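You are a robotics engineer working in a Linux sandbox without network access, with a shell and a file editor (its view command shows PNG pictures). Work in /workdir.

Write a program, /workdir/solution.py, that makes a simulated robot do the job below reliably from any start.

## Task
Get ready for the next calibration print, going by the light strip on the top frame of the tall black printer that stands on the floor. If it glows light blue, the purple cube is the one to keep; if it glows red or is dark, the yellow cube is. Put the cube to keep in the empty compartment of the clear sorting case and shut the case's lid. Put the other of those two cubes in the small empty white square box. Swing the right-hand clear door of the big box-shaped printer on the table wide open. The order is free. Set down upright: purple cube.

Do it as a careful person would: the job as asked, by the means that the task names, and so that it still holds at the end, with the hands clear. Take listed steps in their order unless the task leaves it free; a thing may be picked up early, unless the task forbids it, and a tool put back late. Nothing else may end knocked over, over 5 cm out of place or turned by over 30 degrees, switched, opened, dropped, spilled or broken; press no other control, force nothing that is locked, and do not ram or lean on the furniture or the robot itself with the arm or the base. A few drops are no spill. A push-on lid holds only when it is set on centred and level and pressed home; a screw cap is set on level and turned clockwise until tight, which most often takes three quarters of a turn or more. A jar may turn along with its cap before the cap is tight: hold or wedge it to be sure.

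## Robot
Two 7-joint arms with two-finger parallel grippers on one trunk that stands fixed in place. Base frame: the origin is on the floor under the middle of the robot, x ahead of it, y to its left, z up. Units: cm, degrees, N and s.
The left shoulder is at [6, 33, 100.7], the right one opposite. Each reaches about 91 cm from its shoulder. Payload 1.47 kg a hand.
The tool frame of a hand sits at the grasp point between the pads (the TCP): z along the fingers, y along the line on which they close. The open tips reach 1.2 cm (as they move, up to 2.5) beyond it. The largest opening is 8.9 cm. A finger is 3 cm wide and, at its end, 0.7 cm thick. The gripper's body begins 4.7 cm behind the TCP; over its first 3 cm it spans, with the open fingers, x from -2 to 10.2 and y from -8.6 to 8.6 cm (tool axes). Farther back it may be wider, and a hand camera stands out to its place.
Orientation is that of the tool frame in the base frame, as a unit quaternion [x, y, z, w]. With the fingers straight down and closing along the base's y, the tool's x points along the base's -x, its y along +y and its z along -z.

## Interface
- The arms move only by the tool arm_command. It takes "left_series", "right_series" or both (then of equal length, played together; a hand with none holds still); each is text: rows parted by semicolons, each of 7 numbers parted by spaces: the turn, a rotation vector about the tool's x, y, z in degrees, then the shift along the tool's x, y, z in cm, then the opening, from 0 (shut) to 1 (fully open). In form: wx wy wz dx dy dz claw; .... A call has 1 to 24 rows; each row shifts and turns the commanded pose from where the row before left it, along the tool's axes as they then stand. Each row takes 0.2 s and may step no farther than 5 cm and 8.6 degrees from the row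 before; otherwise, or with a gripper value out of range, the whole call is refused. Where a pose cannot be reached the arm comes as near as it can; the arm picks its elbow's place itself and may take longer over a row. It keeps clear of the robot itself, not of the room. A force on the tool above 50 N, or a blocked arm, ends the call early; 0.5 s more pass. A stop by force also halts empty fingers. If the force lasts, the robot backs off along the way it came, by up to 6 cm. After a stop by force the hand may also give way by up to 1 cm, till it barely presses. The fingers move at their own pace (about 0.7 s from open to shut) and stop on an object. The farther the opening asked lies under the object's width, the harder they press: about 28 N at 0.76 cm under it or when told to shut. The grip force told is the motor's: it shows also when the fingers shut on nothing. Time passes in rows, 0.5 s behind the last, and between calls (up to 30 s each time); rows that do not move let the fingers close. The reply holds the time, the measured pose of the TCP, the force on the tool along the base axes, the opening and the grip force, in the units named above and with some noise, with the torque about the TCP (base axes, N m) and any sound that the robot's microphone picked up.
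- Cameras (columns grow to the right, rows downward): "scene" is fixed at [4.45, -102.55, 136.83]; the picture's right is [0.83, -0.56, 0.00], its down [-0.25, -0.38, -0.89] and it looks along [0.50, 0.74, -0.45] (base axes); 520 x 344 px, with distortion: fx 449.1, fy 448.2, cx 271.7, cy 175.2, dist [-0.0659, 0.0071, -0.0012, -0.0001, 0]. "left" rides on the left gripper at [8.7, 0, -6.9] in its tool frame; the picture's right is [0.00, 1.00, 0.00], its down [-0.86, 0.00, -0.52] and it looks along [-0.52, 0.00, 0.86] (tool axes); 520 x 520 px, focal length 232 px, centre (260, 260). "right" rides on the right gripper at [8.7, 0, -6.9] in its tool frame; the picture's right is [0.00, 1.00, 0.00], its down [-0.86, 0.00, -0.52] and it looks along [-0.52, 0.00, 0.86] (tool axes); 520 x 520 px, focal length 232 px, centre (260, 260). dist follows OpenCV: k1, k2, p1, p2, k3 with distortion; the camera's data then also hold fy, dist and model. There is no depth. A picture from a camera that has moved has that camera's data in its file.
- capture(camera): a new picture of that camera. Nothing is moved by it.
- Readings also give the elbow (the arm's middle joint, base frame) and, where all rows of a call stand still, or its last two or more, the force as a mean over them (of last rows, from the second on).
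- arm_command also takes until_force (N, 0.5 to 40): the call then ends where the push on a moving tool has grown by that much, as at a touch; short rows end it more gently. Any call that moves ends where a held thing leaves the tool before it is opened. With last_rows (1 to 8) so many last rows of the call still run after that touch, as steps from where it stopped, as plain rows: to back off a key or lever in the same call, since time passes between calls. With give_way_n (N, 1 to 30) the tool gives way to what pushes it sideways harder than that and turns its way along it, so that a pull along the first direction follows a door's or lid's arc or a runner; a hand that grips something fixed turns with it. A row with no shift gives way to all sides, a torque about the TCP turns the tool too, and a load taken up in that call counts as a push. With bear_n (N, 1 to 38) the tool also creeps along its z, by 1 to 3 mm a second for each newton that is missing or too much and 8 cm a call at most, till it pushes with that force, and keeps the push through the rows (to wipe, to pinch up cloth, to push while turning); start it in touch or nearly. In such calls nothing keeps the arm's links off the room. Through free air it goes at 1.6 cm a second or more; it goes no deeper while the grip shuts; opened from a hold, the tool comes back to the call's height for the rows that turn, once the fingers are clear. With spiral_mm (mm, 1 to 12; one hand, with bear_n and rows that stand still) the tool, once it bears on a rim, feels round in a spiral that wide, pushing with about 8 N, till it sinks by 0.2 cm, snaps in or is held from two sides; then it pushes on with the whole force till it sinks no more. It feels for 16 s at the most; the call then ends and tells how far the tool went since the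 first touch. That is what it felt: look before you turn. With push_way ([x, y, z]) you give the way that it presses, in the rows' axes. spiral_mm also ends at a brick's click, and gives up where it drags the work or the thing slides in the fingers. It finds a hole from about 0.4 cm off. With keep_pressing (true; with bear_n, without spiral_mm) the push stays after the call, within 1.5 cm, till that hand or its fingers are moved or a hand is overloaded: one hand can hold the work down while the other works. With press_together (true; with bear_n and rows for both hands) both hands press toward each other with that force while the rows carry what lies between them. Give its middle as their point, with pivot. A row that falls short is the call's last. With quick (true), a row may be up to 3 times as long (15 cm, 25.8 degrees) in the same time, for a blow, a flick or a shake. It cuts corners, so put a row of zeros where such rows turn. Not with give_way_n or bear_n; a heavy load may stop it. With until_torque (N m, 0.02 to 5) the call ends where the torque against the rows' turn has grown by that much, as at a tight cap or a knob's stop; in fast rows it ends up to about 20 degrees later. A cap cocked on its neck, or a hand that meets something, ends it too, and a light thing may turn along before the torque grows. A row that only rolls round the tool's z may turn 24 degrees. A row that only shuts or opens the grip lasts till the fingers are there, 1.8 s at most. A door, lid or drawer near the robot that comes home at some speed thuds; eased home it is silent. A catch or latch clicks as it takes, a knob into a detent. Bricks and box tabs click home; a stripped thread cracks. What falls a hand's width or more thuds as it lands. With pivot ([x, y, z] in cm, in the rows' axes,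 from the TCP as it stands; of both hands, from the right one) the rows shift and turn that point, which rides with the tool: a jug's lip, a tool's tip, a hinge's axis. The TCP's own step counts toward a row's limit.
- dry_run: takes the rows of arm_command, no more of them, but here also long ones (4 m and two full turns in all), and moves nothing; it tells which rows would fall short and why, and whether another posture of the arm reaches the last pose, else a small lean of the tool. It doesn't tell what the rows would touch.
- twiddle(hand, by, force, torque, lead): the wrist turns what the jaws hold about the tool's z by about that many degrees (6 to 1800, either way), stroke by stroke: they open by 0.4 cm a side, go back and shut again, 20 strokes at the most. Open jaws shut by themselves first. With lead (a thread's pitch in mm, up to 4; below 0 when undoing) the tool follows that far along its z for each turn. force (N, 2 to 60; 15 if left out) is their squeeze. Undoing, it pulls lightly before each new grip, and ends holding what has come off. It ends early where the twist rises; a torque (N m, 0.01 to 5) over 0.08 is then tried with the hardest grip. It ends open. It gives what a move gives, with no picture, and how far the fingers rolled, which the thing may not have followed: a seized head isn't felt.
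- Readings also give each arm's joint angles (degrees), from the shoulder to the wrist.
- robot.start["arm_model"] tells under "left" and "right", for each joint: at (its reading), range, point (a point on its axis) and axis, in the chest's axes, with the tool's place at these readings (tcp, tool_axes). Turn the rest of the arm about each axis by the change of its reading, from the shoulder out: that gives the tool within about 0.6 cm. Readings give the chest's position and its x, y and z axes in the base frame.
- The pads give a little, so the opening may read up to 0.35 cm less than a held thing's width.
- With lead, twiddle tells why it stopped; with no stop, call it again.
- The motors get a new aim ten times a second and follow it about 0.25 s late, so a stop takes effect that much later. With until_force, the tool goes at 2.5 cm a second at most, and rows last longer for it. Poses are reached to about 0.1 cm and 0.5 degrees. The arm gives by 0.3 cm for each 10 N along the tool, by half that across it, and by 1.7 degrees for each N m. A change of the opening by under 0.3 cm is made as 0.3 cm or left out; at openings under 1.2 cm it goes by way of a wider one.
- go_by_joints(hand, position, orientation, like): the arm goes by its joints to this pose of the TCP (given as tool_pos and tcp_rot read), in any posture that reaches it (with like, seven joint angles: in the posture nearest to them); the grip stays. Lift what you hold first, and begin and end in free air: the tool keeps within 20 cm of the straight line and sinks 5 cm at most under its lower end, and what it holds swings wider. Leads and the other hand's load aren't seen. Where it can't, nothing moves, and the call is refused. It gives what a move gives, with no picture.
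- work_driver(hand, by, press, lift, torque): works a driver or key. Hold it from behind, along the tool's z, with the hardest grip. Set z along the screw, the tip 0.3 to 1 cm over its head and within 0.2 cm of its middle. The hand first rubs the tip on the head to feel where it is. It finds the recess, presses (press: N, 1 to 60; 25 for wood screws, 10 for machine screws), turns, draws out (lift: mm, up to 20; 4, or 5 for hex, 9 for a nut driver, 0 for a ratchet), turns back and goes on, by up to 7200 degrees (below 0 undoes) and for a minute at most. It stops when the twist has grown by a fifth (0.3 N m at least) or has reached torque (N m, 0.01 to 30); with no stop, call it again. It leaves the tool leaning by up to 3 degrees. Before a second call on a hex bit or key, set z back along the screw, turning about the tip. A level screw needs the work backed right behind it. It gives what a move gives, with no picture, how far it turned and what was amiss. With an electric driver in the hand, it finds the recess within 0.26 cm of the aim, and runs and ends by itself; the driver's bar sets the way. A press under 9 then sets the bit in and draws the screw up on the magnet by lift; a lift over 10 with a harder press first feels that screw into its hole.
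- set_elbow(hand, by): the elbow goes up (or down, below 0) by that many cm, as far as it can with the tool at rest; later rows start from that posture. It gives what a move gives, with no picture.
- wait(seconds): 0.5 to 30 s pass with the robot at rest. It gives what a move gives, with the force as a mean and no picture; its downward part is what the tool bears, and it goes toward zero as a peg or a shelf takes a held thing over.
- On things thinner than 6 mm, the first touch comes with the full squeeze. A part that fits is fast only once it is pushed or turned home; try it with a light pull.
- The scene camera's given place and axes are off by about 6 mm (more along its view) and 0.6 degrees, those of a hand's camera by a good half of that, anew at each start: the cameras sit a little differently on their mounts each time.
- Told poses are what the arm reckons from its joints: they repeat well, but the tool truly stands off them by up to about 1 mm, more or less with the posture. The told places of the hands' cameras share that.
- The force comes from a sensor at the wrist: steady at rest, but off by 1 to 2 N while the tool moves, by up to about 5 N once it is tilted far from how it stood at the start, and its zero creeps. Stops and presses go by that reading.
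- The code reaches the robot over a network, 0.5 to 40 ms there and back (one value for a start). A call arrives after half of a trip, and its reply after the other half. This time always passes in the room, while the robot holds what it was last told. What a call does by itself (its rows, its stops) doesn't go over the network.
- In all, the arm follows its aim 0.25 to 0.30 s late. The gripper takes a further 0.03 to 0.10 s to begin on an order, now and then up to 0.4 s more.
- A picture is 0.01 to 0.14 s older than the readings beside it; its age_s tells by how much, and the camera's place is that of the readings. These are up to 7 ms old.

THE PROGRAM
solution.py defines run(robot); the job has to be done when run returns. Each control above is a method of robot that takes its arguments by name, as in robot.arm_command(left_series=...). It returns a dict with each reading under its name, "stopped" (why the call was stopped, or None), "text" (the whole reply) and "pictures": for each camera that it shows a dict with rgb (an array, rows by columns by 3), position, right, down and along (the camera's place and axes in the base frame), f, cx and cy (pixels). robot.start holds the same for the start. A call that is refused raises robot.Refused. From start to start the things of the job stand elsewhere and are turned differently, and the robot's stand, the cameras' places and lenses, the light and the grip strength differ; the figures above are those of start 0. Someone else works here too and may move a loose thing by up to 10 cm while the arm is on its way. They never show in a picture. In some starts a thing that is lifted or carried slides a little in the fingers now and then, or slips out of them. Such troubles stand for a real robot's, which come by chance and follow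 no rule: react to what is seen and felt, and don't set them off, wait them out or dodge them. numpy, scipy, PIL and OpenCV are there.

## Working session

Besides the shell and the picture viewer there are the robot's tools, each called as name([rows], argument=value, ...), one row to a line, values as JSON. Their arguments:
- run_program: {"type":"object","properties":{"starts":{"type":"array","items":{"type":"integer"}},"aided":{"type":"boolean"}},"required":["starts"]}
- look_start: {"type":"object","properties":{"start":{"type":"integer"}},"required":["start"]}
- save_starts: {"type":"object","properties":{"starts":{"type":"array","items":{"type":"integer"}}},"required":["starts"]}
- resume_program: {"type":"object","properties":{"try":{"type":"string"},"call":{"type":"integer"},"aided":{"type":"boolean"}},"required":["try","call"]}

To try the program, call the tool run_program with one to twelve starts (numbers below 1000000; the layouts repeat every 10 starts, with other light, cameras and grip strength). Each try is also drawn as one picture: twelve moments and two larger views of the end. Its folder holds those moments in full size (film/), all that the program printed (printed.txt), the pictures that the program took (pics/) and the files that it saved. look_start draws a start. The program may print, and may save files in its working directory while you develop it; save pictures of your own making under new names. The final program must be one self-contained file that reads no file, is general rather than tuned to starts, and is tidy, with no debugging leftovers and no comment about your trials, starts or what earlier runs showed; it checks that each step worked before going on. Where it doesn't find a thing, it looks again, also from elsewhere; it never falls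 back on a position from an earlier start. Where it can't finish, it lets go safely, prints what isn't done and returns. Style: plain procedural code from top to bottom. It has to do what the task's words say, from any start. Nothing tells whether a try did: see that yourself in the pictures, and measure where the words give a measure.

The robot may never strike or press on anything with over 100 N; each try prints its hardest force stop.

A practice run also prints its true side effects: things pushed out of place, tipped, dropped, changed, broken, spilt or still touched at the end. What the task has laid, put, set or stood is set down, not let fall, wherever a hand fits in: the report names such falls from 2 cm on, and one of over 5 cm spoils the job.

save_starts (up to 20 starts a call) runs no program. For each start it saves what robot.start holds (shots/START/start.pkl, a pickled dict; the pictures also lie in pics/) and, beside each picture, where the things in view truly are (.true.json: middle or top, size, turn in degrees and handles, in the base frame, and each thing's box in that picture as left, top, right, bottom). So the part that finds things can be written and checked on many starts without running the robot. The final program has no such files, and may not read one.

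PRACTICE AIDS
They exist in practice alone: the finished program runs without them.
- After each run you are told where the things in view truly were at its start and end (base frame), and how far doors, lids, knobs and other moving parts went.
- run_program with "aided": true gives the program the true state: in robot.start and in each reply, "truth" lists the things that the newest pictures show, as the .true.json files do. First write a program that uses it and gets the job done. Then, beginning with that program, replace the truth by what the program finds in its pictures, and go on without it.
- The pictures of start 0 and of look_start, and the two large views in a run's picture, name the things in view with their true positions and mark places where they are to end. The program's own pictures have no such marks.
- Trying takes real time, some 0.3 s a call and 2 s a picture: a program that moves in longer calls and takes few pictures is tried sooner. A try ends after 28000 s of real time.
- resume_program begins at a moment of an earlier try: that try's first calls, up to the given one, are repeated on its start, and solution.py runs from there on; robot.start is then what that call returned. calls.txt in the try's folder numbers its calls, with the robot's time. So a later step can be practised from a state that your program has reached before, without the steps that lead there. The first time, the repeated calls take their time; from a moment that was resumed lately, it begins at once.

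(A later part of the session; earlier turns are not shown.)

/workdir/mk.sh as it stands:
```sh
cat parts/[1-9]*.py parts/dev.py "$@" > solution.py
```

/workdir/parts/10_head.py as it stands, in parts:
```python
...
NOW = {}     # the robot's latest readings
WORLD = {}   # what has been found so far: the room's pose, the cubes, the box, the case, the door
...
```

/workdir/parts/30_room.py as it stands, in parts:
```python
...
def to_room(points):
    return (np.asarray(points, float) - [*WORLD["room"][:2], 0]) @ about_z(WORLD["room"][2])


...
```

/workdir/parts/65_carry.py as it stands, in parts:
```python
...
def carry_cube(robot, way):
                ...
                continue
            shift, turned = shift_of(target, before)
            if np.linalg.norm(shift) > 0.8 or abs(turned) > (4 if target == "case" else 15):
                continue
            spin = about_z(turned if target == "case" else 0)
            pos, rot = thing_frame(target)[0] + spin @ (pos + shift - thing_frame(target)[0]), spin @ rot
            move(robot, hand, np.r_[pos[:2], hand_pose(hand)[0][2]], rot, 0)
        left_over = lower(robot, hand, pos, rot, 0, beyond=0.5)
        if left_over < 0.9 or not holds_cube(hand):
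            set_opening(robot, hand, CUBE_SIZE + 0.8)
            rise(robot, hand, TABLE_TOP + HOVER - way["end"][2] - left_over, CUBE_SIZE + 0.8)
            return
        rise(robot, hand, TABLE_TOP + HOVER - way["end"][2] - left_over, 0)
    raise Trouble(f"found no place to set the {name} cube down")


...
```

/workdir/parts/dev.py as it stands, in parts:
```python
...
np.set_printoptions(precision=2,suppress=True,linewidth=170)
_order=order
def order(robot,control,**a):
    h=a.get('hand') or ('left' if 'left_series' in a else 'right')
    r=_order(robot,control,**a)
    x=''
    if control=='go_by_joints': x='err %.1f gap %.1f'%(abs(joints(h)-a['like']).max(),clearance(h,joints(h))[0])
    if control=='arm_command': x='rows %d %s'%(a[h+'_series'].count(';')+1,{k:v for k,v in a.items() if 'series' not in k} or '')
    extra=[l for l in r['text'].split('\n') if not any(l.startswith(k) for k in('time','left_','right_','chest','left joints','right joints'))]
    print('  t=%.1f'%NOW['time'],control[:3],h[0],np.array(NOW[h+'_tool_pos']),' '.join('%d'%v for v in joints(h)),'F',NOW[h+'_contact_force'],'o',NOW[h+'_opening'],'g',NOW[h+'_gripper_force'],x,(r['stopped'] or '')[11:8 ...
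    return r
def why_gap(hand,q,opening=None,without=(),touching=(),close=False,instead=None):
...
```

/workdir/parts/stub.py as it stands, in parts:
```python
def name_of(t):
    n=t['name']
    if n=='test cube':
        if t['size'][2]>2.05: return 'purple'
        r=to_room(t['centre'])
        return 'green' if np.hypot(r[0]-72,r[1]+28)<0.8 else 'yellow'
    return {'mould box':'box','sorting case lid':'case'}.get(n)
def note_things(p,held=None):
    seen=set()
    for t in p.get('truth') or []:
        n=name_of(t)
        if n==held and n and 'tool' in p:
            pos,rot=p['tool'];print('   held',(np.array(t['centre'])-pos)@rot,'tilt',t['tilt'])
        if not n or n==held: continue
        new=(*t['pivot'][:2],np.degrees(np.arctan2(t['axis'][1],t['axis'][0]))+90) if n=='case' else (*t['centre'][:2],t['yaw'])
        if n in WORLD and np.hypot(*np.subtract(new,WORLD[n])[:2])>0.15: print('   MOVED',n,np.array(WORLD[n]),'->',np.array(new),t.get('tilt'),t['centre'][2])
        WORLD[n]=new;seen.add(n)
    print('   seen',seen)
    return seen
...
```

View /workdir/v/a.png

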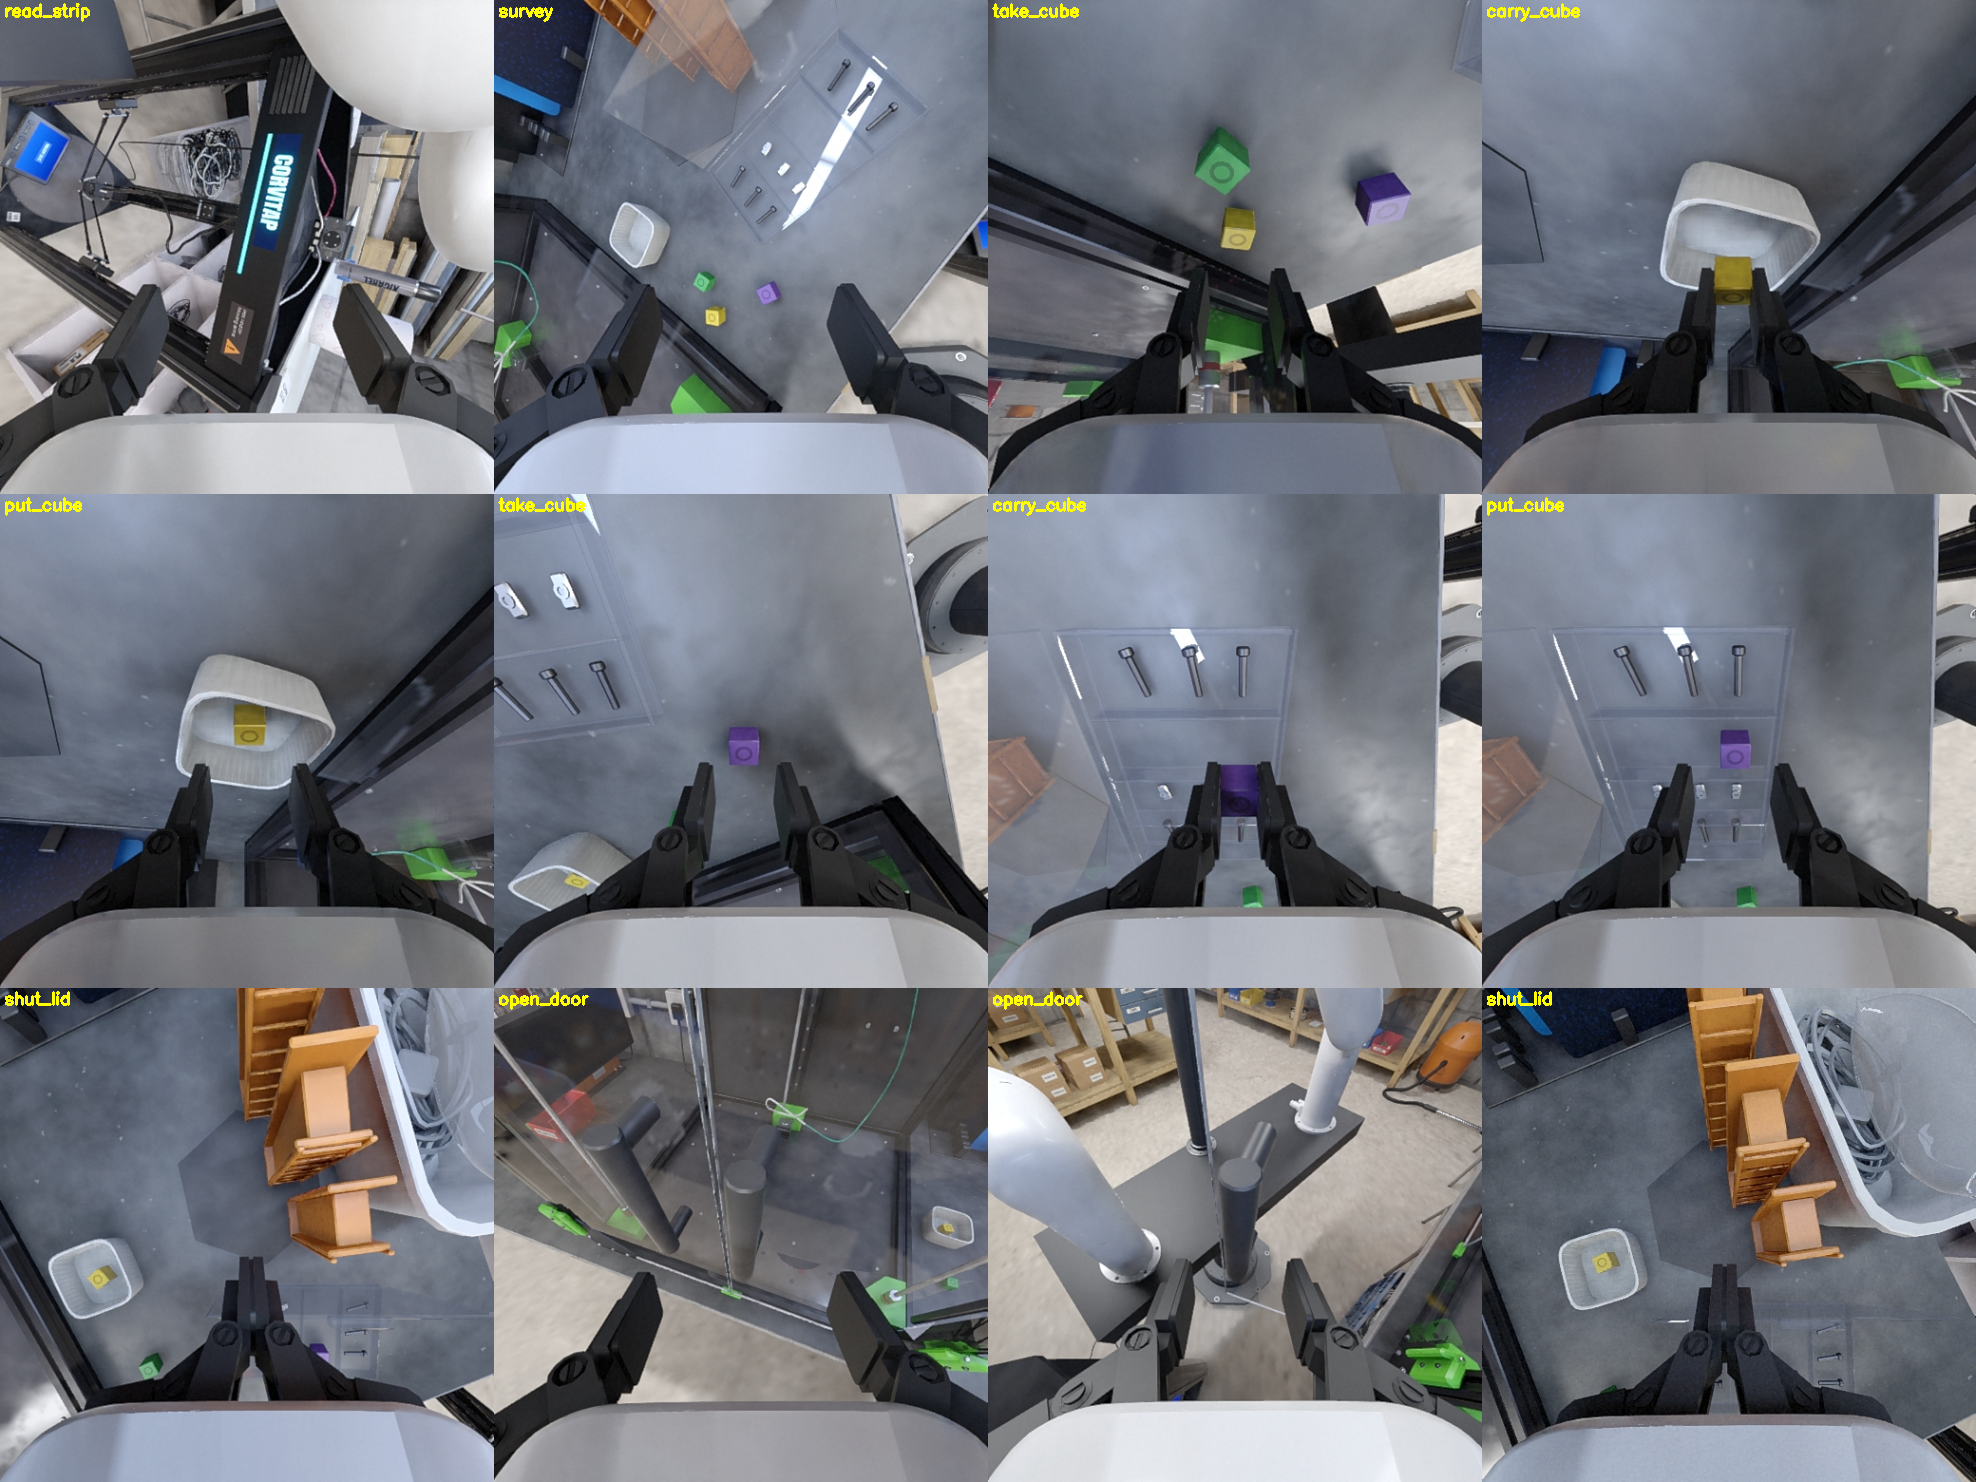

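```bash
cd /workdir && python - <<'EOF'
p='parts/dev.py';s=open(p).read()
s=s.replace("_order=order\n",'''_print=print
def print(*a):
    t=' '.join(map(str,a))
    with open('log.txt','a') as f: f.write(t+'\\n')
    if not t.startswith((' ','>>')): _print(t)
_order=order
''')
s=s.replace("""[e for e in extra if e and not e.startswith('stopped')] or '')
""","""[e for e in extra if e and not e.startswith(('stopped','hardest','stops so'))] or '')
    st=r['stopped'] or ''
    if st and 'as much as was asked' not in st or 'leant' in r['text']: _print('STOP t=%.0f'%NOW['time'],st[:110])
""")
open(p,'w').write(s)
p='parts/stub.py';s=open(p).read()
s=s.replace('''        r=to_room(t['centre'])
        return 'green' if np.hypot(r[0]-72,r[1]+28)<0.8 else 'yellow'
''','''        d=lambda k:np.hypot(*np.subtract(t['centre'][:2],WORLD[k][:2]))
        if 'yellow' not in WORLD: return 'yellow'
        if 'green' not in WORLD: return 'green' if d('yellow')>1.5 else 'yellow'
        return 'green' if d('green')<1.5 else 'yellow'
''')
s=s.replace("print('   MOVED',n","print('MOVED' if n!=WORLD.get('moving') or np.hypot(*np.subtract(new,WORLD[n])[:2])>1.2 else '  moved','t=%.0f'%NOW['time'],n")
open(p,'w').write(s)
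p='parts/65_carry.py';s=open(p).read()
s=s.replace("if left_over < 0.9 or not","if left_over < 1.5 or not")
open(p,'w').write(s)
EOF
sh mk.sh parts/stub.py; grep -v ' go_ ' runs/012_start5/printed.txt | sed -n "/plan_transfer \['case'\]/,/plan_lid/p" | cut -c1-220 | head -24
```

```text
>> plan_transfer ['case'] {'score': (2.43), 'hand': 'right', 'target': 'case', 'start': ([ 78.98, -22.97,  72.  ]), 'heading': (74.0), 'tilt': (25.0), 'flipped': (0.0), 'back': (0.8), 'skew': (10.0), 'cost': (1.08), 'end
  t=67.2 arm r [ 91.28 -34.56  88.34] 8 64 -18 52 33 20 -19 F [0.0, -0.3, -0.1] o 4.41 g 0.0 rows 18 {'until_force': 12}  
  t=77.3 arm r [ 78.88 -23.67  79.8 ] 3 61 -4 54 32 60 91 F [-0.4, -0.1, 0.1] o 4.41 g 0.2 rows 15 {'until_force': 12}  
  t=78.3 arm r [ 78.87 -23.68  79.79] 3 61 -4 54 32 60 91 F [-0.4, -0.1, 0.3] o 3.39 g 0.1 rows 1   
  picture 6 right ['take_cube', 'g']
   MOVED purple [ 79.2 -22.2 -26. ] -> [ 81.6 -28.  -28. ] 0 73.1
   seen {'box', 'case', 'purple', 'yellow', 'green'}
>> take_cube [] False 0.5s
  t=79.3 arm r [ 78.87 -23.69  79.79] 3 61 -4 54 32 60 91 F [-0.4, -0.1, 0.2] o 4.41 g 0.0 rows 1   
  picture 7 right ['put_cube', 'attempt']
   seen {'box', 'case', 'purple', 'yellow', 'green'}
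>> plan_transfer ['case'] {'score': (3.27), 'hand': 'right', 'target': 'case', 'start': ([ 81.6, -28. ,  72. ]), 'heading': (62.0), 'tilt': (20.0), 'flipped': (0.0), 'back': (0.0), 'skew': (0.0), 'cost': (0.65), 'end': (
  t=84.7 arm r [ 78.17 -30.94  83.83] -2 57 -5 54 32 66 87 F [-0.2, 0.1, -0.2] o 4.41 g 0.0 rows 17 {'until_force': 12}  
  t=90.1 arm r [ 81.42 -28.51  79.78] 0 68 -2 40 22 63 107 F [0.0, -0.1, 0.2] o 4.41 g 0.0 rows 17 {'until_force': 12}  
  t=91.0 arm r [ 81.4  -28.52  79.78] 0 68 -1 41 22 62 107 F [0.1, -0.3, -0.1] o 3.39 g 0.0 rows 1   
  picture 8 right ['take_cube', 'g']
   seen {'box', 'case', 'purple', 'yellow', 'green'}
  t=91.9 arm r [ 81.41 -28.51  79.79] 0 68 -2 40 22 63 107 F [-0.2, -0.2, 0.0] o 3.39 g 0.1 rows 1   
  t=94.5 arm r [ 81.22 -28.54  77.08] 0 70 -1 43 22 59 107 F [-0.1, -0.1, 0.2] o 3.39 g 0.0 rows 10 {'until_force': 4}  
  t=98.3 arm r [ 81.39 -28.47  75.26] 0 73 -1 39 22 59 106 F [-0.2, -0.2, 0.3] o 3.39 g 0.1 rows 16 {'until_force': 2.5}  
  t=99.2 arm r [ 81.39 -28.48  75.28] 0 73 -1 39 22 59 106 F [-0.2, -0.3, 0.4] o 1.99 g 28.0 rows 1   
  t=101.4 arm r [ 81.46 -28.48  79.78] 0 69 -2 39 22 63 108 F [-0.2, -0.2, -0.2] o 1.99 g 27.5 rows 8   
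>> take_cube [] True 0.2s
>> replan_carry ['case'] {'score': (3.92), 'hand': 'right', 'target': 'case', 'start': ([ 81.73, -27.97,  76.52]), 'heading': (62.1), 'cost': (0.0), 'tilt': (20.0), 'flipped': (0.0), 'back': (0.0), 'end': ([ 69.64, -49.4
```

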